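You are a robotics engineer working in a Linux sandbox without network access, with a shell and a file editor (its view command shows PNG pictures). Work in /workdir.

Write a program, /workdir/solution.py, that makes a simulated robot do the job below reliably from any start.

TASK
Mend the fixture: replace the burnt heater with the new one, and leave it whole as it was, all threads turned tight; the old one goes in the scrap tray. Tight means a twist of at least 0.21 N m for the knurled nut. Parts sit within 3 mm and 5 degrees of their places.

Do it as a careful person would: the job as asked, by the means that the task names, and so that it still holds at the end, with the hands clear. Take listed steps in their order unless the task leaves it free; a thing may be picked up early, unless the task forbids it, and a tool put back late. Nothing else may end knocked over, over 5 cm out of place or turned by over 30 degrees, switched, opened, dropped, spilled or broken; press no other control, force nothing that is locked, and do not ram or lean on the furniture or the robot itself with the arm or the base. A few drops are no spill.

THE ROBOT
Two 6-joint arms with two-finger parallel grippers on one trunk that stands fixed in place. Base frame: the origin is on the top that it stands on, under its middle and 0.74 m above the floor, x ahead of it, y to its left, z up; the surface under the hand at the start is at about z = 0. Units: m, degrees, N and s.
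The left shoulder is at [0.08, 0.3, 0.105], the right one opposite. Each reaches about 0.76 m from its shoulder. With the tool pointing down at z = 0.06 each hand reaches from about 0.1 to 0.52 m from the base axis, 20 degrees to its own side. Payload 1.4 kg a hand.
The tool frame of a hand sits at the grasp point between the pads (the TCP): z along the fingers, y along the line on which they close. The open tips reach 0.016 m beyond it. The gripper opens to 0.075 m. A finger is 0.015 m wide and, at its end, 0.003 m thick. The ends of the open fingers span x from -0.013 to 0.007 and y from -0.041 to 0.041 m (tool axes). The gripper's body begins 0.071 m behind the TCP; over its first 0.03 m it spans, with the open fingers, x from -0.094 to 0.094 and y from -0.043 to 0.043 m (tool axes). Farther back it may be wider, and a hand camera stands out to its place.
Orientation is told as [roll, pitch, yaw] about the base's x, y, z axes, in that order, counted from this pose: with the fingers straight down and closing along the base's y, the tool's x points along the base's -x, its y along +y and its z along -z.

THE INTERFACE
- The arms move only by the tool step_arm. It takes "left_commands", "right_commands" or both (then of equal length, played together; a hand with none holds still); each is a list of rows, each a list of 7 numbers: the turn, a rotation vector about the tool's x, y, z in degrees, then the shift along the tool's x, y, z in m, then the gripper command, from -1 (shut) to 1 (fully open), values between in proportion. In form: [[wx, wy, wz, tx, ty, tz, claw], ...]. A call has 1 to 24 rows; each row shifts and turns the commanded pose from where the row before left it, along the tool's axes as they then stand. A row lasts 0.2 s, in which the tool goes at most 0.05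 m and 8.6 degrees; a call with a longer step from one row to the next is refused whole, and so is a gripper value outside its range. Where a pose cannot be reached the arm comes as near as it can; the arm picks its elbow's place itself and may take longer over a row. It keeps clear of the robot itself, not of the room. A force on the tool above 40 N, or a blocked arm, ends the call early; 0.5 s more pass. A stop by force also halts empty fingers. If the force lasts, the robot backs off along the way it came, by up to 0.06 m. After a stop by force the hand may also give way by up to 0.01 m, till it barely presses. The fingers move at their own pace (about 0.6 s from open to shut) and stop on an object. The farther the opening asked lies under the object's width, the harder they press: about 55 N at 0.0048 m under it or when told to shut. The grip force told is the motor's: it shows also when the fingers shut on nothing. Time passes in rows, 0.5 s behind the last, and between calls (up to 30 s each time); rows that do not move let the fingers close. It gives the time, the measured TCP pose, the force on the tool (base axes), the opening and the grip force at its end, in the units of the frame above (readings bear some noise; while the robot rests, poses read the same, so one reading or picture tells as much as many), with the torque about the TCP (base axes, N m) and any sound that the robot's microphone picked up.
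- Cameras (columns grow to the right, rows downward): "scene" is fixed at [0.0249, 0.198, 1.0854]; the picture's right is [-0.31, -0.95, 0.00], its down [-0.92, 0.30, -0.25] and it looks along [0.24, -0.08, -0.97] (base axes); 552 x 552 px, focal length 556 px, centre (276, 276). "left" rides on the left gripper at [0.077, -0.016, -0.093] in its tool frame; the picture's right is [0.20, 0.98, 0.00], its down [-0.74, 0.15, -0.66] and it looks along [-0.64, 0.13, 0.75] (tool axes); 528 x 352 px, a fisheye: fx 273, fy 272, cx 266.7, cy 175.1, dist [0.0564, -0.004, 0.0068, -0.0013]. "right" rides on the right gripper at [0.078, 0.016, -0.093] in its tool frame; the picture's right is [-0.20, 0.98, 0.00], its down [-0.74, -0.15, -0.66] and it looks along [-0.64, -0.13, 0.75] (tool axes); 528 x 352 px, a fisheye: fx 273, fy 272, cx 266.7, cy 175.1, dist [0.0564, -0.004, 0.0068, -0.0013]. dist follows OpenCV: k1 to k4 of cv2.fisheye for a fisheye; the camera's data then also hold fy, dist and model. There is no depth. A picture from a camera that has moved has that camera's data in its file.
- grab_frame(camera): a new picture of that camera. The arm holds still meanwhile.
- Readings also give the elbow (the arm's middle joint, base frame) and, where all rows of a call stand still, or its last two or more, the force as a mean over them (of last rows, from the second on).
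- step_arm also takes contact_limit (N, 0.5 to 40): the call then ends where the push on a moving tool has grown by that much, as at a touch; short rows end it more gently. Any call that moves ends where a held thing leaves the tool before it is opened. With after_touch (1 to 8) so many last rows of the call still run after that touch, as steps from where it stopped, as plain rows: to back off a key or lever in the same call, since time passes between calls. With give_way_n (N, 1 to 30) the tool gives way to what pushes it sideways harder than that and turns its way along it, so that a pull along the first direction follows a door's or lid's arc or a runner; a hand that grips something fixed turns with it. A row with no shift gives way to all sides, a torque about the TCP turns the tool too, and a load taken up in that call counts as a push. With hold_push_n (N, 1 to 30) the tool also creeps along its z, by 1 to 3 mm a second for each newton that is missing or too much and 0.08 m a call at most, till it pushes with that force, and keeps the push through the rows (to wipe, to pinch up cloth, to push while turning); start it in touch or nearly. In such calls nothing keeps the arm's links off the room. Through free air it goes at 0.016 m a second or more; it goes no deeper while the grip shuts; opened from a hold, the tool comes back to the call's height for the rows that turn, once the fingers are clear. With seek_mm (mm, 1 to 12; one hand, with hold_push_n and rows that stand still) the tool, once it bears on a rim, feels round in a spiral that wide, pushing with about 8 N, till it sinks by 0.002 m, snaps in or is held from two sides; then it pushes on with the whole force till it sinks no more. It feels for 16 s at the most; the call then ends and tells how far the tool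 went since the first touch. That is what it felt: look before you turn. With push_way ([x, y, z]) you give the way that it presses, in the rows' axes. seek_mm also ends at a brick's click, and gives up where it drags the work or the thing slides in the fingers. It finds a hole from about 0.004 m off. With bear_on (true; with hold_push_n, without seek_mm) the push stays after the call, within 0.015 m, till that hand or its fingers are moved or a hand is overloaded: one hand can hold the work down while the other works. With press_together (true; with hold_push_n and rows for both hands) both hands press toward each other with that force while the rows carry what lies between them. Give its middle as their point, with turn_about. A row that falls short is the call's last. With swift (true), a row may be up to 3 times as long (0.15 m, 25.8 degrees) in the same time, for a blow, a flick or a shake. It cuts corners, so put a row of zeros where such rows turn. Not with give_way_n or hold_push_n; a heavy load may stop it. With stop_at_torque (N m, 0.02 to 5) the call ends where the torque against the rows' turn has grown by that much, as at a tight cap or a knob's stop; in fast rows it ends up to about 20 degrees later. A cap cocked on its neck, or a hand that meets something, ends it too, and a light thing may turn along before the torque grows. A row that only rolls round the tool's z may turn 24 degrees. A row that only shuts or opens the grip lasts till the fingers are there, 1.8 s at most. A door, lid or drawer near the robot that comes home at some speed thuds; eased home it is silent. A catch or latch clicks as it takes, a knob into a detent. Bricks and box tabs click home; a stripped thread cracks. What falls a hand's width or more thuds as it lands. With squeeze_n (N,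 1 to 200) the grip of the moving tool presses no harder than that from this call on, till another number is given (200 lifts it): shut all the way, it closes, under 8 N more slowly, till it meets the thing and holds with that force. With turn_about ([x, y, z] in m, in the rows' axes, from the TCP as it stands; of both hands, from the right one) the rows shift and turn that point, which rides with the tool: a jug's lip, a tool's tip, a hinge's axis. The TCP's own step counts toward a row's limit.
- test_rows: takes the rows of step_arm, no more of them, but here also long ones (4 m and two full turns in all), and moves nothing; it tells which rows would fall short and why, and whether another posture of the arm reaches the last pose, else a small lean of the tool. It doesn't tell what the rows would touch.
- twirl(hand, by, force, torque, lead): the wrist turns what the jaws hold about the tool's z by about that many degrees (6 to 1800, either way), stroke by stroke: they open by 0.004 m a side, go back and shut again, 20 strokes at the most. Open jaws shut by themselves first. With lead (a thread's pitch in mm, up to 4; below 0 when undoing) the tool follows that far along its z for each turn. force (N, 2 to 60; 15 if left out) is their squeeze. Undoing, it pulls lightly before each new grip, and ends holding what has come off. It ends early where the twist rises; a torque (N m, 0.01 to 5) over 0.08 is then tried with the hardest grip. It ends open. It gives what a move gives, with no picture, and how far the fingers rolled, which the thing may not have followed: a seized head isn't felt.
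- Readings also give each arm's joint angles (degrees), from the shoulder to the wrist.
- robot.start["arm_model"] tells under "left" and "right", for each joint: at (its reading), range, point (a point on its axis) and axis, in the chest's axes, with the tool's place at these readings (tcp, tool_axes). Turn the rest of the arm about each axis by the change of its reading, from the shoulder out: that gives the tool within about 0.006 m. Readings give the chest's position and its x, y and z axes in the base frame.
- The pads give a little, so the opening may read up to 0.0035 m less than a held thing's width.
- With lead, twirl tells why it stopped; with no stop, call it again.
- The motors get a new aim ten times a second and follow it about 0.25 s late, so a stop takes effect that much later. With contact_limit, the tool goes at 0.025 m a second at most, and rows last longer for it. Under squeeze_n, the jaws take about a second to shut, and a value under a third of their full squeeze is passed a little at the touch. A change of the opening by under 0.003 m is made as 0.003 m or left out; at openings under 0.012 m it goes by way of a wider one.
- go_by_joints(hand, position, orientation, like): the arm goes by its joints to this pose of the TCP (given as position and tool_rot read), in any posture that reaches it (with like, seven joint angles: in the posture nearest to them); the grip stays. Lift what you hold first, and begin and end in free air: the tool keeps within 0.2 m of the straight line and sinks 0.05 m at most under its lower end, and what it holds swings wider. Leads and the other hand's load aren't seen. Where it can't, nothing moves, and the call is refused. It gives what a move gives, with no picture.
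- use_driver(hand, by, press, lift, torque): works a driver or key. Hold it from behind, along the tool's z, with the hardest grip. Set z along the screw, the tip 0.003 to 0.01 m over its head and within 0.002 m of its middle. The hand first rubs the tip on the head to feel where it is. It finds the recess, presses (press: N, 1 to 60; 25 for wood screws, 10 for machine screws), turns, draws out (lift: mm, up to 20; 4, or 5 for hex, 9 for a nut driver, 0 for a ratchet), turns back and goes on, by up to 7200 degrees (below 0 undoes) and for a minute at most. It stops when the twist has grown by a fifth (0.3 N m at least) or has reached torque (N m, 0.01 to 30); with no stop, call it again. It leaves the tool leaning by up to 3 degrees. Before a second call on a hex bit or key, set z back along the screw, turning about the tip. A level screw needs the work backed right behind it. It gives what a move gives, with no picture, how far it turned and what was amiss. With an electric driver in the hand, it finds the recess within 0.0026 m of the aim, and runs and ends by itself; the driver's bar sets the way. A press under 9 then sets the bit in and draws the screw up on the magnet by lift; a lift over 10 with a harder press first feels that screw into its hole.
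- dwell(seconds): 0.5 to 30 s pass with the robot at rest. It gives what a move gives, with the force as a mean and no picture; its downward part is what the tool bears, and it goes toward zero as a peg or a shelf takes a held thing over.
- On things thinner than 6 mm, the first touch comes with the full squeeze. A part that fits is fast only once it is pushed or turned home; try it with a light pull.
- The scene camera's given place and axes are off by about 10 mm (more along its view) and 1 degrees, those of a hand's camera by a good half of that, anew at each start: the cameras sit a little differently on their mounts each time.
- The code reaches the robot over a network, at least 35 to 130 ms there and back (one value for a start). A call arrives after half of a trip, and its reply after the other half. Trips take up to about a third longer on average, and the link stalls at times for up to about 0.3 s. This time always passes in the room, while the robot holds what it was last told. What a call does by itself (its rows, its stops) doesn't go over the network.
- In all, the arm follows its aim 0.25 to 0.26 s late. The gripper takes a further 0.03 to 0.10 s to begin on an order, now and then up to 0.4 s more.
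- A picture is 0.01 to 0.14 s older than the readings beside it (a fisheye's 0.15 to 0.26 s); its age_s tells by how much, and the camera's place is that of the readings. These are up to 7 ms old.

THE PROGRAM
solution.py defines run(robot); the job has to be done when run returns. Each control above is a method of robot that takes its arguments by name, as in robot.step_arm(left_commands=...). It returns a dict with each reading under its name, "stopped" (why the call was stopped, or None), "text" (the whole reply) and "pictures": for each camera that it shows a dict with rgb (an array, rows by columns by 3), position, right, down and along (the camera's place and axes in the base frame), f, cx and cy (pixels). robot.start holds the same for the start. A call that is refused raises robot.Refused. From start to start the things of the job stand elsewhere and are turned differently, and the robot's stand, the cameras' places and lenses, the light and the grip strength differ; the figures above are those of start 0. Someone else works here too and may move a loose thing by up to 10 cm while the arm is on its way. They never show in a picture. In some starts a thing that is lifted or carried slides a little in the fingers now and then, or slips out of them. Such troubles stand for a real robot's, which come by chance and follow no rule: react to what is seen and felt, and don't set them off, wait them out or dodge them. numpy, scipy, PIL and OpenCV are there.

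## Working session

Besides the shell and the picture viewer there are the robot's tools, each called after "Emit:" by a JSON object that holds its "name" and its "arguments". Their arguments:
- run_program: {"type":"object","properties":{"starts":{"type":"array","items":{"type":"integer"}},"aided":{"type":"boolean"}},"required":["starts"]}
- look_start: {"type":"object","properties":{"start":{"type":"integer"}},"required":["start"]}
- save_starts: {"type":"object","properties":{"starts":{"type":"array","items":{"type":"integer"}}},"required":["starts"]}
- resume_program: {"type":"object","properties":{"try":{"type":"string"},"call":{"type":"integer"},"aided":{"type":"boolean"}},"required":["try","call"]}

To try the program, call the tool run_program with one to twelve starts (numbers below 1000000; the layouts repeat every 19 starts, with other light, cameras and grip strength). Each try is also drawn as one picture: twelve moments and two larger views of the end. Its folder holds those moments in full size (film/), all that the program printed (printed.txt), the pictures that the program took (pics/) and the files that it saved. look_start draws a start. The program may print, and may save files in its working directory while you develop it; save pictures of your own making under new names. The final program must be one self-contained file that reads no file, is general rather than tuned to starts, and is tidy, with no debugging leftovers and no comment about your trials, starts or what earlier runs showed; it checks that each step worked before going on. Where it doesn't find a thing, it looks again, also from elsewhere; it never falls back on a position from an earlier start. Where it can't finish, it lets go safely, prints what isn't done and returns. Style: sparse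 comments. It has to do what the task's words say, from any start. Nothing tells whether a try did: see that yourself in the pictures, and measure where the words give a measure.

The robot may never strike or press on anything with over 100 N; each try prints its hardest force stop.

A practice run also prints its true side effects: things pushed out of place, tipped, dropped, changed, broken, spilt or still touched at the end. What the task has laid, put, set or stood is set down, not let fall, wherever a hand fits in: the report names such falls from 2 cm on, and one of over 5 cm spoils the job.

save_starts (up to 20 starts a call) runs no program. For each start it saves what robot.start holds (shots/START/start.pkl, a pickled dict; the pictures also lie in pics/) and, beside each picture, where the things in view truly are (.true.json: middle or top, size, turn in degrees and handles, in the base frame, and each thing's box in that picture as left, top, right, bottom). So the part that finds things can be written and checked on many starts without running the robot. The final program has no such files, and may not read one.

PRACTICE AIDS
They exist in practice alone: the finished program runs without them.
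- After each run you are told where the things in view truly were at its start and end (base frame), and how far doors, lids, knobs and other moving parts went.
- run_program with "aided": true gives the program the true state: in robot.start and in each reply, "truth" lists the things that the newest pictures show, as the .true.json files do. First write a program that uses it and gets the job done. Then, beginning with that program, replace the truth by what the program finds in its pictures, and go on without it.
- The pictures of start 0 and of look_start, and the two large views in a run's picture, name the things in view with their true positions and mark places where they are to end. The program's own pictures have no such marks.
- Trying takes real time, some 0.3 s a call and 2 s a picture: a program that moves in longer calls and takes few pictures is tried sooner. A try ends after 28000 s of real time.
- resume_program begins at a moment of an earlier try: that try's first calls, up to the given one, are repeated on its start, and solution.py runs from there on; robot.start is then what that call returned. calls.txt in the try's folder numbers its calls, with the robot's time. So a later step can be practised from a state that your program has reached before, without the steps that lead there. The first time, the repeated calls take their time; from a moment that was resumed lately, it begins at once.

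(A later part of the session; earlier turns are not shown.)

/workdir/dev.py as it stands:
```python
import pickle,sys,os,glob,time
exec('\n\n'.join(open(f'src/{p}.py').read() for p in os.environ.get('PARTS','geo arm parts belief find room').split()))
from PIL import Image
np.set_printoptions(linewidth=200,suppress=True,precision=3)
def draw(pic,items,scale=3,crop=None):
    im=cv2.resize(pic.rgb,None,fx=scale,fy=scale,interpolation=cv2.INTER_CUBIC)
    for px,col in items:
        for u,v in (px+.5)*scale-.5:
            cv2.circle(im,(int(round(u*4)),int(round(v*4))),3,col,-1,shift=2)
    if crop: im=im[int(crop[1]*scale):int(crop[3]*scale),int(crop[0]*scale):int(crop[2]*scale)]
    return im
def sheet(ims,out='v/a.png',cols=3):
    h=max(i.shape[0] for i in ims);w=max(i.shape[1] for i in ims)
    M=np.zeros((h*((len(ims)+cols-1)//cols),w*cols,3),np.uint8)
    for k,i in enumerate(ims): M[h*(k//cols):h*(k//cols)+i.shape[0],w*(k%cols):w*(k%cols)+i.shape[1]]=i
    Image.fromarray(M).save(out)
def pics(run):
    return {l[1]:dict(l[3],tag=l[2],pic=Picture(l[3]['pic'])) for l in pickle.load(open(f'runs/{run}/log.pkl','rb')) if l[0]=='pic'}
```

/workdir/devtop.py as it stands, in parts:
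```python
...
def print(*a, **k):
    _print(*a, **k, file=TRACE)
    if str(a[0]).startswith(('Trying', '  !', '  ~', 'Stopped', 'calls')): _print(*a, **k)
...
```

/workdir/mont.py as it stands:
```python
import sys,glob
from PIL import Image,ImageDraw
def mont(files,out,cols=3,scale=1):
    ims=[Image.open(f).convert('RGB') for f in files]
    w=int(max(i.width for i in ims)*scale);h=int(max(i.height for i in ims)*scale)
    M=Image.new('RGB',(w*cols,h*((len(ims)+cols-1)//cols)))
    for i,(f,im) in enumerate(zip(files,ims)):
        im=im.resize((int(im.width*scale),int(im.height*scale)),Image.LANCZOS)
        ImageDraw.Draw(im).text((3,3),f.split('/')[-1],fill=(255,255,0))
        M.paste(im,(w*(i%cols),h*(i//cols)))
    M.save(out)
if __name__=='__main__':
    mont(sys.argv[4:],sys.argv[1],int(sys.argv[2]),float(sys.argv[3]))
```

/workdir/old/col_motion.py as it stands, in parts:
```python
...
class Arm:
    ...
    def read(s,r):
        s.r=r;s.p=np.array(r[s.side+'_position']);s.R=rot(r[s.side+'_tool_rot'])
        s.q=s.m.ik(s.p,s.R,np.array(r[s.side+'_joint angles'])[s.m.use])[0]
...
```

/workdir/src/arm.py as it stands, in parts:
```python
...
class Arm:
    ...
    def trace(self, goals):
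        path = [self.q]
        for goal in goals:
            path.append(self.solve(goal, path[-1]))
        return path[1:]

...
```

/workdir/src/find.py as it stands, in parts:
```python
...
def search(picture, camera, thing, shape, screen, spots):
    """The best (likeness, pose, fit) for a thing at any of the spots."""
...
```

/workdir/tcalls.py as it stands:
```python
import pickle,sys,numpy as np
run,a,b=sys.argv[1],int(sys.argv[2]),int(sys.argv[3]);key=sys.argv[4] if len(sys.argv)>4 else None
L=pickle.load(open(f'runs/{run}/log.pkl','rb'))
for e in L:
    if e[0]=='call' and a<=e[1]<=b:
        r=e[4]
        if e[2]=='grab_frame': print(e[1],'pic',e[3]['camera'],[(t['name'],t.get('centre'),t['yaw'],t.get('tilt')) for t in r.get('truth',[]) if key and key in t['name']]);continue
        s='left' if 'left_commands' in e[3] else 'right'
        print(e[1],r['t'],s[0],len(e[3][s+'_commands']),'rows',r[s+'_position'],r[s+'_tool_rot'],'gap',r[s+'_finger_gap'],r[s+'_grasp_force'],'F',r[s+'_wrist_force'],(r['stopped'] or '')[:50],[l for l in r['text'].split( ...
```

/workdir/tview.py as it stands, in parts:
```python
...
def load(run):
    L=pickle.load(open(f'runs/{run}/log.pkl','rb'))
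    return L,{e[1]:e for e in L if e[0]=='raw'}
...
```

View /workdir/v/a.png

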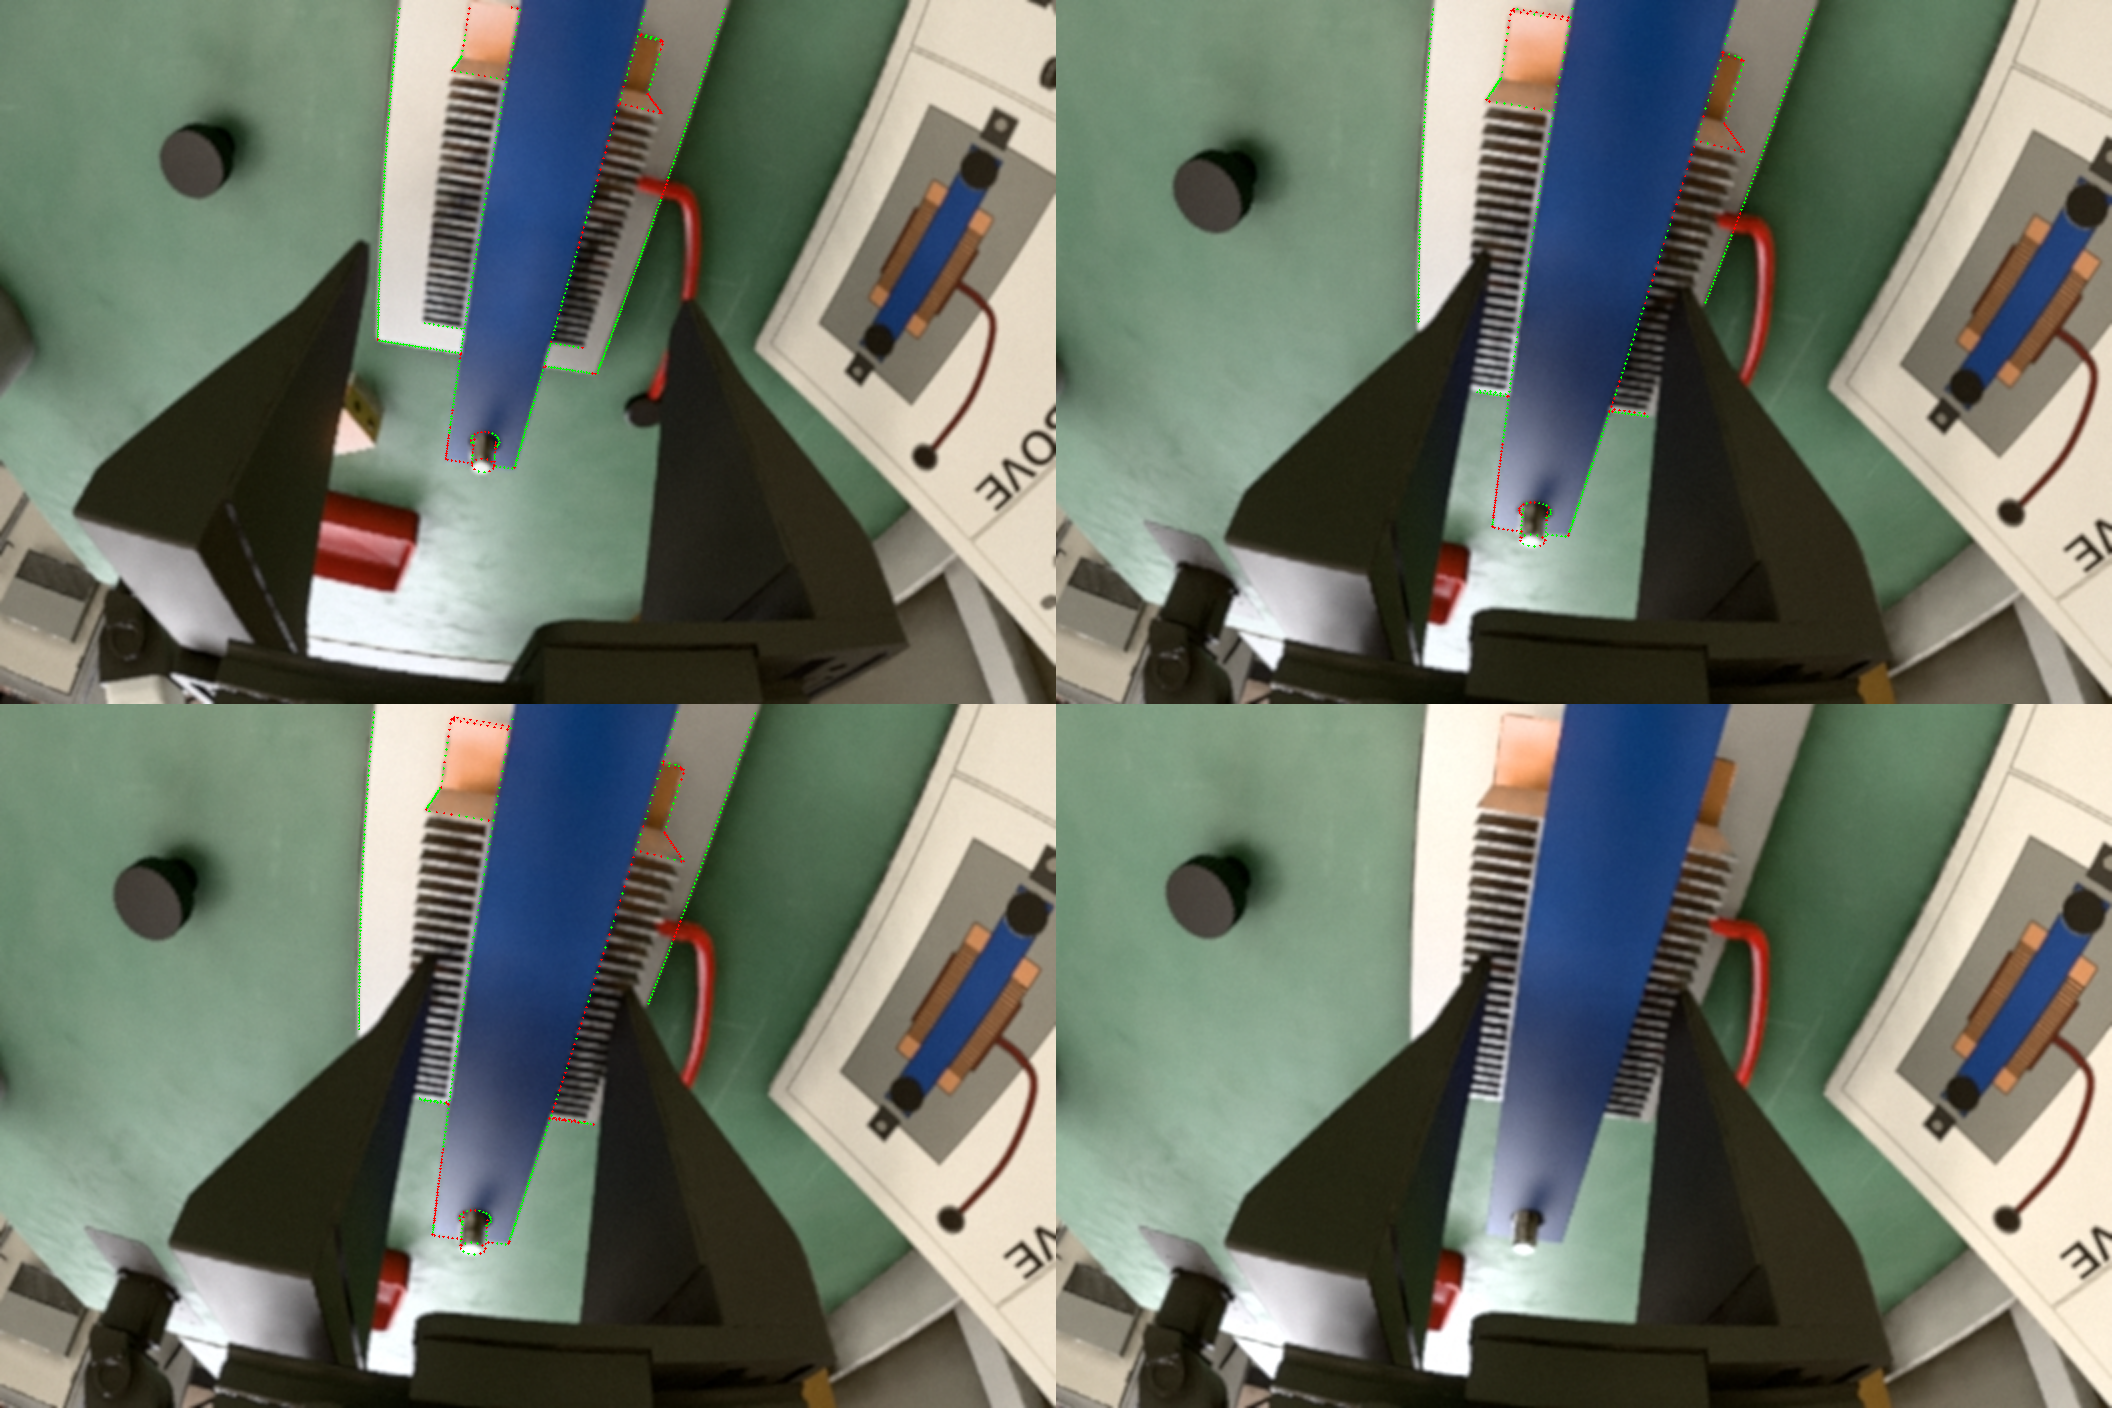

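```bash
cd /workdir && head -40 runs/012_start18/trace.txt 2>/dev/null | cut -c1-170 || true; head -30 runs/012_start18/printed.txt | cut -c1-170; python3 - <<'E'
import pickle
for s in (18,37,56):
    d=pickle.load(open(f'shots/{s}/start.pkl','rb'))
    print(s,d['left_position'],d['left_tool_rot'],d['right_position'],d['right_tool_rot'])
E
python3 mont.py v/a.png 3 1 shots/18/pics/000_scene.png shots/37/pics/000_scene.png shots/56/pics/000_scene.png runs/012_start18/film/0[2468]*.png
```

```text
    1 s search fixture (array([315. , -40.5]), 135)
    1 s search tray (array([ 405.8, -217.4]), 90)
    1 s search new heater (array([ 401.2, -386.8]), 76)
    11 mount True 0.80 [-2.7  0.7  8.3 -0.7 -1.2 -0.5]
    13 r fixture seen 0.66/571 d [-7.5  7.6 -0.1] [ 2.2 -1.8 -0.6] at [ -4.9  49.4 159.9]
    15 r fixture seen 0.66/604 d [ 0.4 -0.4 -1.7] [ 0.4  0.2 -0.1] at [ -2.2  35.2 158.2]
    17 r fixture seen 0.68/517 d [ 0.6 -0.1  0.7] [-0.  -0.2  0.2] at [  1.2  35.  161.7]
STEP 0 nut table
17 23s TAKE nut right
    19 r fixture seen 0.69/401 d [ 0.2 -0.   0.3] [ 0.1 -0.  -0.1] at [-80.5   2.  159.9]
    21 r fixture seen 0.68/514 d [-0.5  0.3 -0.3] [0.1 0.1 0. ] at [-79.9   0.3 135.7]
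    22 settled in 0 [-0.1  0.2 -1.6] [ 0.2 -0.1  0.1]
    24 r fixture seen 0.70/584 d [ 0.  -0.5 -0.7] [ 0. -0.  0.] at [-80.8  -1.7 106.6]
    28 settled in 4 [-0.5 -0.2  0.9] [-0.1 -0.   0.2]
    30 r fixture seen 0.62/427 d [-0.6 -0.2 -0.3] [ 0.2 -0.2 -0.1] at [-81.1  -1.  108.7]
    32 settled in 2 [ 0.1 -0.3 -0.1] [-0.1 -0.1 -0.3]
    34 rolled to 112.8 lag -1.49 [-1.2  0.3  0.4] Tz -0.12 gap 0.0285
    36 settled in 0 [-0.6  0.5  0.8] [-0.  -0.2  0.5]
    38 rolled to 113.2 lag -1.09 [-0.4  0.2  1.8] Tz -0.11 gap 0.0285
    40 settled in 0 [-0.7 -0.   1.3] [ 0.  -0.   0.1]
    42 rolled to 112.9 lag -1.42 [-0.6 -0.   2.1] Tz -0.11 gap 0.0289
    45 r fixture seen 0.52/429 d [-0.1  0.1 -0.1] [ 0.1 -0.1 -0.1] at [-79.2  -1.1 110.3]
    46 settled in 1 [0.5 0.9 0.4] [-0.1 -0.3  0.1]
    48 rolled to 112.9 lag -1.58 [ 0.3 -0.7  1.2] Tz -0.09 gap 0.0289
    50 settled in 0 [0.7 0.3 0.5] [-0.2 -0.1  0.1]
    52 rolled to 112.3 lag -1.89 [-0.6  0.4  1.5] Tz -0.1 gap 0.0289
    54 settled in 0 [0.4 0.3 0.6] [-0.   0.  -0.3]
    56 rolled to 112.6 lag -1.61 [-0.5  0.   1.4] Tz -0.12 gap 0.0289
    57 contact move err [-0.5 -0.4 -8. ] [-0.1  0.3  0.9] z 112.3
    61 r fixture seen 0.51/414 d [ 0.   0.4 -0.1] [ 0.1 -0.1 -0. ] at [-80.3  -0.4 111.6]
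18 [0.308, 0.2949, 0.1782] [-0.9, -28.9, 0.2] [0.3979, -0.2944, 0.1229] [0.6, 0.1, -0.3]
37 [0.308, 0.2949, 0.1781] [-0.9, -28.9, 0.2] [0.3979, -0.2947, 0.1225] [0.6, 0.1, -0.3]
56 [0.308, 0.2948, 0.1781] [-0.9, -28.9, 0.2] [0.398, -0.2944, 0.123] [0.6, 0.1, -0.3]
```

View /workdir/v/a.png

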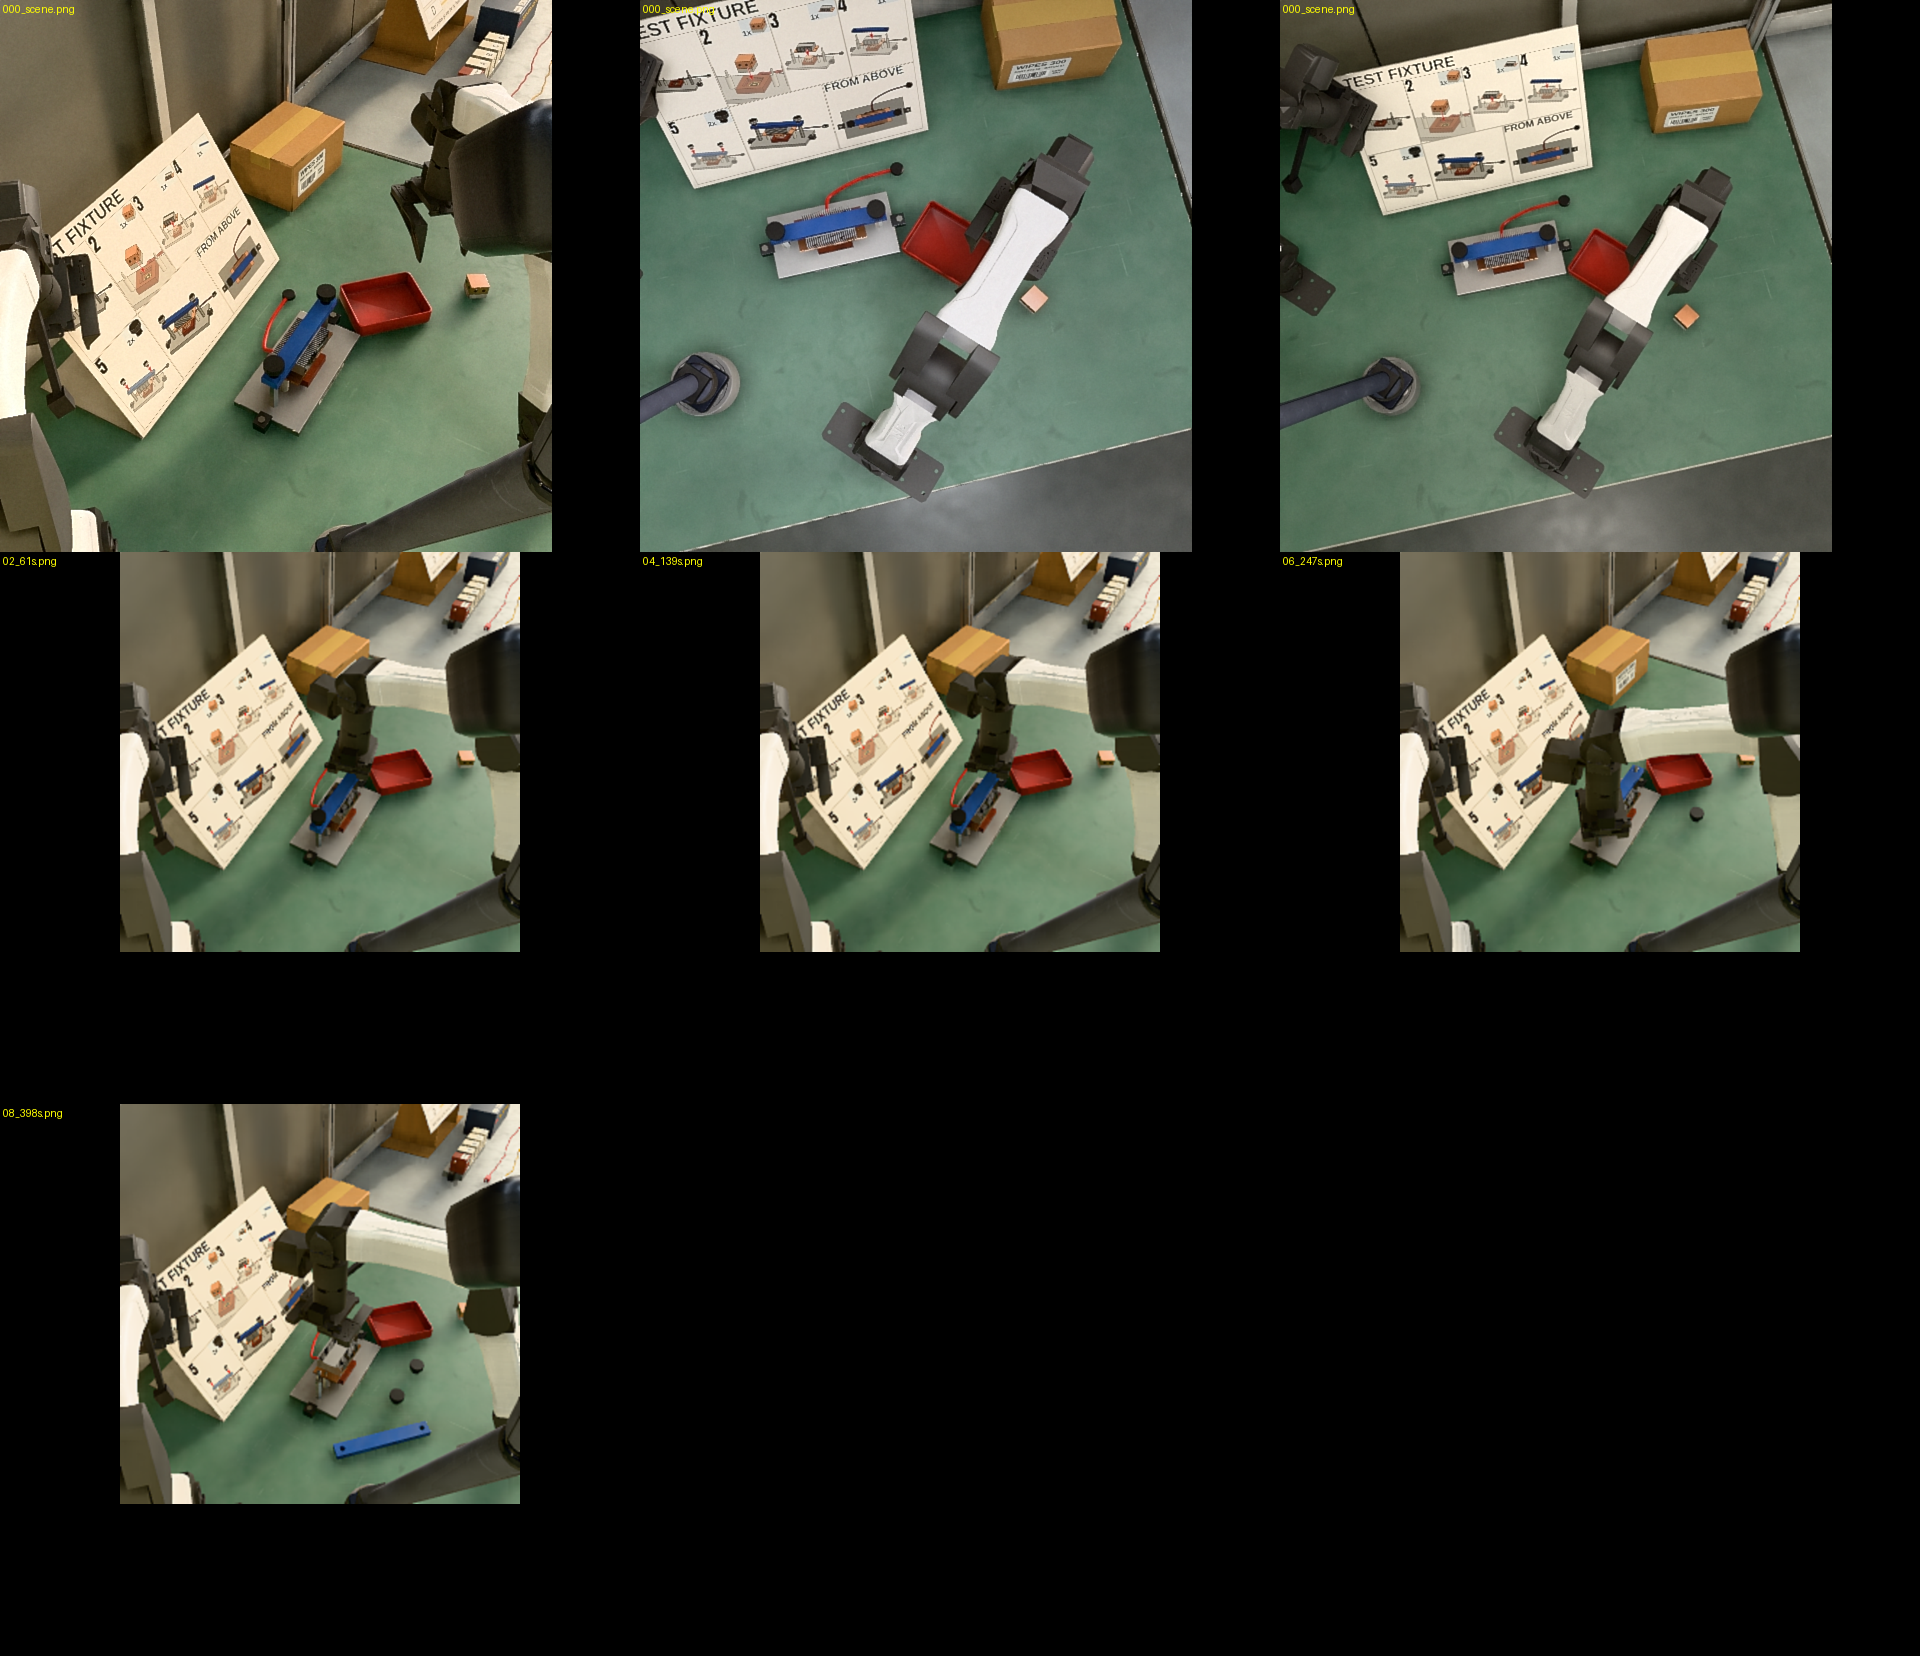

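```bash
cd /workdir && grep -n -B8 -A12 "left the tool" runs/016_start21/trace.txt | cut -c1-190 | head -50; python3 tcalls.py 016_start21 440 456 bar | cut -c1-250
```

```text
267-    440 settled in 1 [-0.4  0.5 -0.5] [0.3 0.4 0.2]
268-    442 l fixture seen 0.56/319 d [ 0.2 -0.6 -0.1] [0.1 0.1 0.1] at [ 17.1 124.3  19.7]
269-    442 l load bar seen 0.69/219 d [ 0.2 -0.1  0. ] [ 0.  -0.  -0.1] at [-0.8 -0.9 19.7]
270-    446 settled in 4 [-1.4 -1.1  0.2] [-0.6  0.3  0.2]
271-    449 contact move err [-0.2  1.  -2.8] [0.3 0.2 0.1] z 27.9
272-    451 hold 0.69/147 [ 1.7  0.3 18.7] [-0.4  0.5  0.1]
273-    451 l fixture seen 0.56/359 d [-0.5  0.8 -0.1] [ 0.2  0.2 -0.2] at [ 18.5 126.8  36.2]
274-451 748s INSERT load bar
275:  ! 452 step_arm stopped in row 5 (left hand): the held thing left the tool; the commanded pose is now the measured one []
276:Trying again: stopped in row 5 (left hand): the held thing left the tool; the commanded pose is now the measured one
277-    456 l fixture seen 0.57/413 d [-0.6 -0.6  0.3] [-0.3  0.1 -0.2] at [ 19.3 124.3 159. ]
278-    456 l search load bar (array([178.3, 111.4]), 89)
279-456 755s TAKE load bar left
280-    458 l fixture seen 0.53/353 d [ 0.3 -0.   0.2] [-0.   0.   0.5] at [ 10.2 117.7 161.5]
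281-    458 l load bar seen 0.72/126 d [ 0.4 -0.3  0.1] [0.  0.  0.3] at [  1.1  -1.4 161.6]
282-    460 l fixture seen 0.53/356 d [ 0.2 -0.4 -0.2] [-0.  0. -0.] at [ 10.3 117.3  48.1]
283-    460 l load bar seen 0.77/194 d [ 0.3 -0.   0.3] [ 0.1 -0.  -0.1] at [ 1.4 -1.8 48.4]
284-    465 settled in 4 [ 0.4  1.5 -1. ] [ 0.1 -0.3  0.1]
285-    467 l fixture seen 0.62/319 d [-0.1 -0.5  0. ] [ 0.1  0.1 -0.1] at [  8.7 120.4  17.3]
286-    467 l load bar seen 0.65/225 d [-0.4  0.  -0. ] [-0.  -0.1  0. ] at [-0.6  1.4 17.3]
287-    468 settled in 1 [ 0.2 -0.4  0.5] [-0.3 -0.3 -0.1]
288-    471 contact move err [-0.2 -0.2 -1.8] [0.4 0.2 0. ] z 29.2
440 733.7 l 4 rows [0.1688, 0.1153, 0.0494] [-1.1, -1.4, -89.0] gap 0.0428 0.1 F [3.8, -3.6, -0.7]  
441 735.9 l 8 rows [0.1699, 0.1128, 0.0209] [-0.2, -1.7, -89.3] gap 0.0428 0.0 F [1.3, 1.1, 2.2]  
442 pic left [('load bar', [0.175, 0.12, 0.006], -91.0, 0)]
443 737.8 l 4 rows [0.1689, 0.1144, 0.0189] [-0.3, -1.5, -89.2] gap 0.0428 0.0 F [0.4, 1.3, 4.5]  
444 739.2 l 4 rows [0.1693, 0.1143, 0.0194] [-0.2, -1.6, -89.2] gap 0.0428 0.1 F [2.2, -1.7, 0.2]  
445 740.5 l 4 rows [0.1702, 0.1125, 0.0201] [0.1, -2.2, -88.8] gap 0.0428 0.0 F [1.8, -3.7, -0.4]  
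446 741.9 l 4 rows [0.1674, 0.113, 0.0203] [-0.9, -2.3, -89.1] gap 0.0428 0.0 F [1.8, -4.6, -1.5]  
447 742.8 l 1 rows [0.1673, 0.1133, 0.0203] [-0.9, -2.3, -89.2] gap 0.0254 59.2 F [2.3, -5.5, 0.2]  
448 744.0 l 3 rows [0.1679, 0.1132, 0.0201] [-0.8, -2.3, -89.1] gap 0.0254 58.9 F [0.1, 0.1, 0.0]  
449 746.0 l 7 rows [0.1685, 0.1146, 0.0298] [-0.9, -2.0, -88.9] gap 0.0254 59.0 F [-0.9, 0.0, -5.6]  
450 747.9 l 7 rows [0.1683, 0.1155, 0.0378] [-0.9, -2.1, -88.9] gap 0.0254 58.8 F [-1.1, 0.3, -5.2]  
451 pic left [('load bar', [0.173, 0.121, 0.023], -91.0, 0)]
452 750.8 l 8 rows [0.1727, 0.1178, 0.1539] [0.0, -1.6, -89.0] gap 0.0 32.2 F [0.7, 0.7, -0.4] stopped in row 5 (left hand): the held thing left  
453 751.6 l 1 rows [0.1727, 0.1177, 0.1539] [0.0, -1.6, -89.0] gap 0.0 32.2 F [-0.5, 0.2, -0.3]  
454 752.9 l 1 rows [0.1726, 0.1177, 0.1539] [0.0, -1.6, -89.0] gap 0.075 0.0 F [-0.2, 0.0, -0.3]  
455 755.1 l 8 rows [0.1727, 0.1179, 0.16] [-0.7, -0.9, -56.3] gap 0.075 0.0 F [-3.1, 3.3, -4.0]  
456 pic left [('load bar', [0.181, 0.11, 0.006], -91.0, 0)]
```

```bash
cd /workdir && python3 tcalls.py 016_start29 106 126 nut | cut -c1-230; grep -h "SEAT" runs/016_*/trace.txt | cut -c1-110 | awk '{ $1=""; print }' | sort | cut -c1-100
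```

```text
106 206.5 r 1 rows [0.3481, -0.035, 0.1107] [0.6, -3.4, 154.2] gap 0.0447 0.0 F [0.3, -0.1, -0.5]  
107 211.1 r 20 rows [0.3498, -0.0299, 0.1143] [-2.0, 2.1, -73.1] gap 0.0447 0.0 F [7.9, 4.6, 2.9]  
108 pic right [('knurled nut', [0.35, 0.13, 0.097], -90.0, 0), ('knurled nut', [0.35, -0.03, 0.104], 151.0, 0)]
109 213.0 r 4 rows [0.3515, -0.0334, 0.1128] [-1.5, 0.8, -73.0] gap 0.0447 0.0 F [6.0, 3.6, 1.0]  
110 214.4 r 4 rows [0.3493, -0.0311, 0.1138] [-1.9, 1.7, -73.1] gap 0.0447 0.1 F [5.3, 3.5, 2.3]  
111 215.9 r 4 rows [0.3521, -0.0338, 0.1128] [-1.4, 0.6, -73.9] gap 0.0447 0.0 F [8.1, 4.3, 1.2]  
112 217.3 r 4 rows [0.3501, -0.0306, 0.114] [-1.7, 1.6, -73.4] gap 0.0447 0.1 F [-0.4, -0.2, -3.2]  
113 218.8 r 1 rows [0.3503, -0.0305, 0.1142] [-1.6, 1.6, -73.3] gap 0.029 52.2 F [0.7, -0.8, -0.7]  
114 223.6 r 20 rows [0.3508, -0.0361, 0.1126] [0.6, -1.1, 154.4] gap 0.029 51.5 F [4.9, 6.0, 2.3]  
115 225.4 r 6 rows [0.3506, -0.0375, 0.1159] [1.5, -1.4, 154.6] gap 0.029 51.8 F [-7.1, -6.0, -4.2]  
116 226.7 r 3 rows [0.3511, -0.0368, 0.1123] [0.8, -1.5, 154.6] gap 0.029 51.8 F [5.5, 7.9, 3.3]  
117 227.7 r 1 rows [0.3503, -0.0377, 0.1118] [0.6, -1.5, 154.7] gap 0.0449 0.1 F [5.3, 7.0, 2.2]  
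118 232.3 r 20 rows [0.3491, -0.0307, 0.1131] [-1.9, 1.9, -72.9] gap 0.0449 0.1 F [8.3, 4.3, 2.5]  
119 233.8 r 4 rows [0.3521, -0.0333, 0.113] [-1.3, 0.7, -73.9] gap 0.0449 0.1 F [6.4, 3.5, 1.5]  
120 235.2 r 4 rows [0.3497, -0.0307, 0.1153] [-1.5, 1.7, -73.6] gap 0.0449 0.1 F [7.9, 4.6, 1.7]  
121 236.6 r 4 rows [0.3518, -0.0334, 0.1147] [-1.0, 0.6, -73.6] gap 0.0449 0.0 F [6.7, 4.5, 2.2]  
122 238.1 r 4 rows [0.3498, -0.031, 0.1106] [-2.0, 1.3, -73.6] gap 0.0449 0.0 F [-0.7, -1.6, 2.0]  
123 239.1 r 1 rows [0.3503, -0.0308, 0.1106] [-1.9, 1.3, -73.6] gap 0.029 51.7 F [2.8, 0.5, 4.2]  
124 242.0 r 20 rows [0.3685, -0.0233, 0.1119] [0.3, -5.0, 38.5] gap 0.0 36.1 F [-0.7, 0.0, 0.7] stopped in row 10 (right hand): the held thing lef 
125 243.1 r 1 rows [0.3696, -0.0235, 0.1118] [0.1, -5.3, 37.2] gap 0.0151 0.0 F [5.2, 5.1, 3.2]  
126 244.7 r 5 rows [0.3685, -0.0237, 0.1659] [2.8, -10.4, 36.1] gap 0.0151 0.1 F [6.7, 6.5, 3.2]  
 SEAT heat sink ['0.40/129', '0.39/129'] [ 0.3 0.1 -0.3 -0. -0.4 0.2] expected rise 0.0 [([0.3, 0.10
 SEAT heat sink ['0.43/126', '0.44/125'] [ 0.2 0. -0.6 0.2 -0.4 0.1] expected rise 0.0 [([0.35, 0.1
 SEAT heat sink ['0.45/119', '0.45/119'] [ 0.3 0.3 -0.7 -0. -0.6 -0.1] expected rise 0.0 [([0.35, 0.
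 SEAT heat sink ['0.46/129', '0.47/130'] [ 0.3 0.4 -0.4 0. -0.3 -0. ] expected rise 0.0 [([0.35, 0.1
 SEAT heat sink ['0.46/130', '0.48/129'] [-0.1 0.1 -0.2 0.1 0.1 -0.3] expected rise 0.0 [([0.3, -0.2
 SEAT heat sink ['0.46/130', '0.48/130'] [ 0.4 0.2 0.3 -0.2 -0.2 0.1] expected rise 0.0 [([0.3, 0.10
 SEAT heat sink ['0.47/117', '0.48/117'] [ 0.3 0.2 -0.3 -0. -0.3 -0. ] expected rise 0.0 [([0.35, 0.
 SEAT heat sink ['0.49/133', '0.51/133'] [ 0.1 0. 0.3 -0. -0.4 0.1] expected rise 0.0 [([0.35, 0.0
 SEAT heat sink ['0.50/128', '0.52/129'] [ 0.4 0.1 0. -0.2 -0.5 0.2] expected rise 0.0 [([0.35, 0.1
 SEAT heat sink ['0.52/123', '0.53/123'] [ 0. 0.1 -0. -0. -0.1 -0.2] expected rise 0.0 [([0.35, 0.0
 SEAT heat sink ['0.55/128', '0.55/130'] [ 0.1 0.5 -0.4 0.1 -0.4 0.1] expected rise 0.0 [([0.299, 0.
 SEAT heat sink ['0.60/124', '0.59/125'] [ 0.3 0.1 0.1 0. -0.2 0.2] expected rise 0.0 [([0.35, 0.1
 SEAT load bar ['0.51/182', '0.51/126'] [-0.2 0.2 -0.1 -0.6 -0. 0. ] expected rise 0.0 [([0.299, 0.1
 SEAT load bar ['0.53/126', '0.55/172'] [ 0. -0.2 -0.9 0.1 0.1 -0.1] expected rise 0.0 [([0.35, 0.15
 SEAT load bar ['0.62/184', '0.59/184'] [ 0.1 0.6 1.1 -1.8 0.5 -0.1] expected rise 0.0 [([0.299, -0.
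 SEAT load bar ['0.64/125', '0.65/125'] [ 0.1 -0.2 -0.4 0. 0.1 0. ] expected rise 0.0 [([0.35, 0.15
 SEAT load bar ['0.64/182', '0.64/182'] [-0.2 -0.4 0.3 -0.7 0.1 0. ] expected rise 0.0 [([0.3, 0.099
 SEAT load bar ['0.65/187', '0.65/185'] [-0.2 0.2 0. -0.3 -0.1 0.1] expected rise 0.0 [([0.349, 0.0
 SEAT load bar ['0.69/181', '0.73/179'] [-0.8 -0.2 0.2 -0.3 0. 0. ] expected rise 0.0 [([0.3, 0.1,
 SEAT load bar ['0.70/184', '0.70/183'] [-0.1 -0.1 0.2 -0.7 -0.2 0.1] expected rise 0.0 [([0.35, 0.0
 SEAT load bar ['0.74/188', '0.74/188'] [-0.1 -0.4 0.4 -0.6 -0.1 0. ] expected rise 0.0 [([0.35, 0.1
 SEAT load bar ['0.75/179', '0.74/179'] [-0.2 -0.2 -0.1 -0.3 0. 0. ] expected rise 0.0 [([0.35, 0.15
 SEAT load bar ['0.75/187', '0.76/187'] [-0. -0.3 0.2 -0.4 -0.1 -0. ] expected rise 0.0 [([0.35, 0.0
 SEAT load bar ['0.78/191', '0.77/191'] [-0.3 -0.3 -0.1 -0.3 -0.1 0. ] expected rise 0.0 [([0.35, 0.
 SEAT new heater ['0.30/61', '0.35/57'] [-0.7 0.8 0.2 -0.3 -0.2 -0. ] expected rise 0.0 [([0.35, 0.0
 SEAT new heater ['0.31/63', '0.33/63'] [-0.3 -0.1 -0.3 -0.1 -0.5 0.1] expected rise 0.0 [([0.3, 0.1
 SEAT new heater ['0.31/63', '0.34/58'] [-0.9 0.7 -0.2 -0.3 -0.3 0.1] expected rise 0.0 [([0.349, 0.
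 SEAT new heater ['0.32/66', '0.36/61'] [-0.5 0.8 -0. -0.4 -0.1 0.3] expected rise 0.0 [([0.299, 0.1
 SEAT new heater ['0.33/61', '0.37/61'] [-0.3 0.6 0. -0.4 -0.1 -0. ] expected rise 0.0 [([0.35, 0.15
 SEAT new heater ['0.33/64', '0.41/62'] [ 0.2 0.5 0.4 -0.1 0.4 0.5] expected rise 0.0 [([0.35, 0.15
 SEAT new heater ['0.34/65', '0.35/67'] [-0. -0.2 -0.1 -0.2 -0.2 -0.2] expected rise 0.0 [([0.301, -
 SEAT new heater ['0.36/63', '0.44/62'] [-0.3 0.2 -0.2 0.3 -0.2 0.4] expected rise 0.0 [([0.35, 0.15
 SEAT new heater ['0.36/65', '0.38/60'] [ 0.6 0. -0. -0.1 0.3 0. ] expected rise 0.0 [([0.35, 0.15
 SEAT new heater ['0.36/68', '0.36/68'] [-0.5 0.2 -0. -0.3 -0. -0.1] expected rise 0.0 [([0.35, 0.05
 SEAT new heater ['0.40/65', '0.41/65'] [-0.2 0.6 -0.1 -0.1 -0. -0.3] expected rise 0.0 [([0.35, 0.1
 SEAT new heater ['0.54/64', '0.57/64'] [ 0.9 -0. -0.9 0.8 0. 0.2] expected rise 0.0 [([0.299, 0.1
 SEAT nut ['0.46/66', '0.47/66'] [-0.1 -0.5 -0.6 0. 0. 0. ] expected rise -0.0 [([0.307, 0.242, 0.
 SEAT nut ['0.52/66', '0.52/66'] [-0. 0. -0. -0. -0. 0.] expected rise 0.0 [([0.314, 0.337, 0.012], 
 SEAT nut ['0.53/66', '0.55/66'] [ 0.7 -0.1 -1.1 0. 0.1 -0. ] expected rise -0.1 [([0.35, 0.23, 0.09
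 SEAT nut ['0.54/64', '0.55/64'] [-0. -0.3 -0.6 0. 0. -0. ] expected rise 0.0 [([0.353, 0.339, 0.0
 SEAT nut ['0.55/63', '0.55/63'] [ 0.2 -0.1 -0.7 -0. 0. -0. ] expected rise -0.1 [([0.35, 0.13, 0.09
 SEAT nut ['0.55/65', '0.56/65'] [ 0.1 -0.4 -0.3 -0. 0. -0. ] expected rise 0.0 [([0.349, 0.34, 0.01
 SEAT nut ['0.55/70', '0.55/70'] [-0. 0.1 -0.3 -0. 0. -0. ] expected rise -0.0 [([0.332, 0.24, 0.0
 SEAT nut ['0.56/64', '0.56/64'] [-0.1 -0.1 0.1 0. 0. -0. ] expected rise -0.0 [([0.3, -0.17, 0.09
 SEAT nut ['0.56/65', '0.56/65'] [-0.1 -0. -0. 0.1 0. 0. ] expected rise 0.0 [([0.267, 0.367, 0.0
 SEAT nut ['0.56/69', '0.55/65'] [ 0.2 0.2 -0.5 -0. 0.1 -0. ] expected rise -0.0 [([0.35, 0.13, 0.09
 SEAT nut ['0.57/64', '0.57/64'] [-0.3 -0.1 -0.1 0. 0.1 -0. ] expected rise -0.1 [([0.35, 0.07, 0.09
 SEAT nut ['0.57/71', '0.57/71'] [ 0. 0.1 0.1 0. -0. 0. ] expected rise 0.0 [([0.349, 0.241, 0.0
 SEAT nut ['0.58/62', '0.58/62'] [ 0.1 -0.1 -0.6 0. 0. 0. ] expected rise -0.0 [([0.3, 0.18, 0.097
 SEAT nut ['0.58/65', '0.55/61'] [ 0.1 -0.4 -0.3 0.1 0. 0. ] expected rise 0.0 [([0.288, 0.369, 0.0
 SEAT nut ['0.59/64', '0.59/64'] [-0.2 0.1 0.2 -0. 0. 0. ] expected rise -0.1 [([0.35, 0.13, 0.09
 SEAT nut ['0.60/63', '0.60/63'] [-0.3 0.1 -0. 0. -0. -0. ] expected rise -0.1 [([0.35, 0.23, 0.09
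 SEAT nut ['0.60/63', '0.61/63'] [-0.2 0.1 -0. 0.1 0. -0. ] expected rise 0.0 [([0.307, 0.33, 0.01
 SEAT nut ['0.60/65', '0.60/65'] [ 0. -0.3 -0.1 0. -0. 0. ] expected rise -0.2 [([0.3, 0.18, 0.097
 SEAT nut ['0.60/66', '0.60/66'] [ 0. -0.2 0. 0. -0. 0. ] expected rise 0.0 [([0.183, -0.125, 0.
 SEAT nut ['0.60/66', '0.60/66'] [-0.2 0. -0.1 0. 0. -0. ] expected rise 0.0 [([0.351, 0.401, 0.0
 SEAT nut ['0.61/64', '0.61/64'] [ 0.1 -0.3 0.2 0.1 -0.1 -0. ] expected rise -0.2 [([0.35, 0.13, 0.0
 SEAT nut ['0.61/64', '0.62/64'] [ 0.4 0.3 -0.7 -0. 0. -0. ] expected rise -0.0 [([0.35, 0.23, 0.09
 SEAT nut ['0.61/67', '0.62/67'] [-0.2 -0.1 0.1 -0. 0.1 -0. ] expected rise -0.0 [([0.3, 0.18, 0.097
 SEAT nut ['0.61/70', '0.61/70'] [-0.3 -0.2 -0.3 0. -0. -0. ] expected rise -0.2 [([0.35, 0.23, 0.09
 SEAT nut ['0.62/66', '0.63/66'] [-0.1 -0.1 -0.3 0. -0. 0. ] expected rise -0.2 [([0.35, 0.13, 0.09
 SEAT nut ['0.62/67', '0.62/67'] [-0.2 -0.2 -0.1 0. -0.1 0. ] expected rise -0.1 [([0.3, -0.17, 0.09
 SEAT nut ['0.64/62', '0.64/62'] [ 0. 0.3 -0.6 -0. 0. 0. ] expected rise -0.1 [([0.3, 0.18, 0.097
 SEAT nut ['0.64/65', '0.64/65'] [-0.1 0.1 0.1 0. 0. 0. ] expected rise 0.0 [([0.311, 0.439, 0.0
 SEAT nut ['0.65/66', '0.65/66'] [-0.2 -0.1 -0.1 0. -0. -0. ] expected rise -0.1 [([0.35, 0.23, 0.09
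 SEAT nut ['0.66/65', '0.66/65'] [-0.2 -0. -0.1 0. -0. 0. ] expected rise -0.2 [([0.35, 0.23, 0.09
 SEAT nut ['0.66/69', '0.67/69'] [-0.2 0.1 -0.3 -0. -0. 0. ] expected rise -0.2 [([0.35, 0.13, 0.09
 SEAT nut ['0.68/63', '0.68/63'] [ 0. 0. -0. -0. -0. 0.] expected rise -0.2 [([0.35, 0.23, 0.097], -
 SEAT nut ['0.68/64', '0.68/64'] [ 0.2 -0. -0.1 0. -0. -0. ] expected rise -0.1 [([0.3, 0.18, 0.097
 SEAT nut ['0.69/68', '0.69/66'] [-0.3 -0.3 -0.5 0. -0. 0. ] expected rise -0.2 [([0.35, 0.23, 0.09
 SEAT nut ['0.70/66', '0.70/66'] [ 0. 0.1 0.1 0.1 -0. 0. ] expected rise -0.2 [([0.3, 0.18, 0.097
 SEAT nut ['0.72/63', '0.71/63'] [-0.3 0. -0.1 -0. 0. -0. ] expected rise -0.0 [([0.35, 0.23, 0.09
```

```bash
cd /workdir && python3 - <<'E'
import glob,re,collections
import numpy as np
for f in sorted(glob.glob('runs/016_*/trace.txt')):
    L=open(f).read().split('\n');out=[];cur=None
    for l in L:
        m=re.search(r'INSERT (.*)',l)
        if m: cur=[m.group(1)[:6],0,0,int(l.split()[0])];
        elif cur and 'contact move' in l: cur[1]+=1
        elif cur and ('LET GO' in l or 'Trying' in l or 'rolled' in l): out.append(f'{cur[0]}:{cur[1]}');cur=None
    print(f[9:16],' '.join(out))
errs=[]
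for f in sorted(glob.glob('runs/016_*/trace.txt')):
    for l in open(f):
        m=re.search(r'settled in (\d) \[(.*?)\]',l)
        if m: errs.append([int(m.group(1)),*map(float,m.group(2).split())])
errs=np.array(errs);xy=np.hypot(errs[:,1],errs[:,2])
print(collections.Counter(errs[:,0]),np.percentile(xy,[50,75,90,97,100]),np.percentile(abs(errs[:,3]),[50,75,90,97,100]))
E
python3 tview.py 016_start$(grep -l "SEAT new heater \['0.30" runs/016_*/trace.txt | sed 's/.*start\([0-9]*\).*/\1/'):$(grep -h "SEAT new heater \['0.30" runs/016_*/trace.txt | awk '{print $1}'):heater 016_start$(grep -l "SEAT new heater \['0.32" runs/016_*/trace.txt | sed 's/.*start\([0-9]*\).*/\1/'):$(grep -h "SEAT new heater \['0.32" runs/016_*/trace.txt | awk '{print $1}'):heater
```

```text
start19 new he:2 heat s:2 load b:2 nut:1 nut:1
start20 new he:2 heat s:2 load b:2 nut:1 nut:1
start21 new he:2 heat s:2 load b:0 load b:2 nut:1 nut:1
start23 new he:2 heat s:2 load b:2 nut:1 nut:3
start25 new he:2 heat s:2 load b:2 nut:1 nut:1
start26 new he:2 heat s:2 load b:2 nut:1 nut:1
start28 new he:2 heat s:2 load b:2 nut:1 nut:1
start29 new he:2 heat s:2 load b:2 nut:1 nut:3
start30 new he:2 heat s:2 load b:2 nut:3 nut:1
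start32 new he:2 heat s:2 load b:2 nut:1 nut:1
start33 new he:2 heat s:2 load b:4 nut:1 nut:1
start34 new he:2 heat s:2 load b:2 nut:1 nut:1
Counter({np.float64(0.0): 330, np.float64(4.0): 261, np.float64(1.0): 200, np.float64(2.0): 153, np.float64(3.0): 75}) [0.60827625 0.89442719 1.14017543 1.5568484  5.38144962] [0.5 0.9 1.4 2.1 5.1]
```

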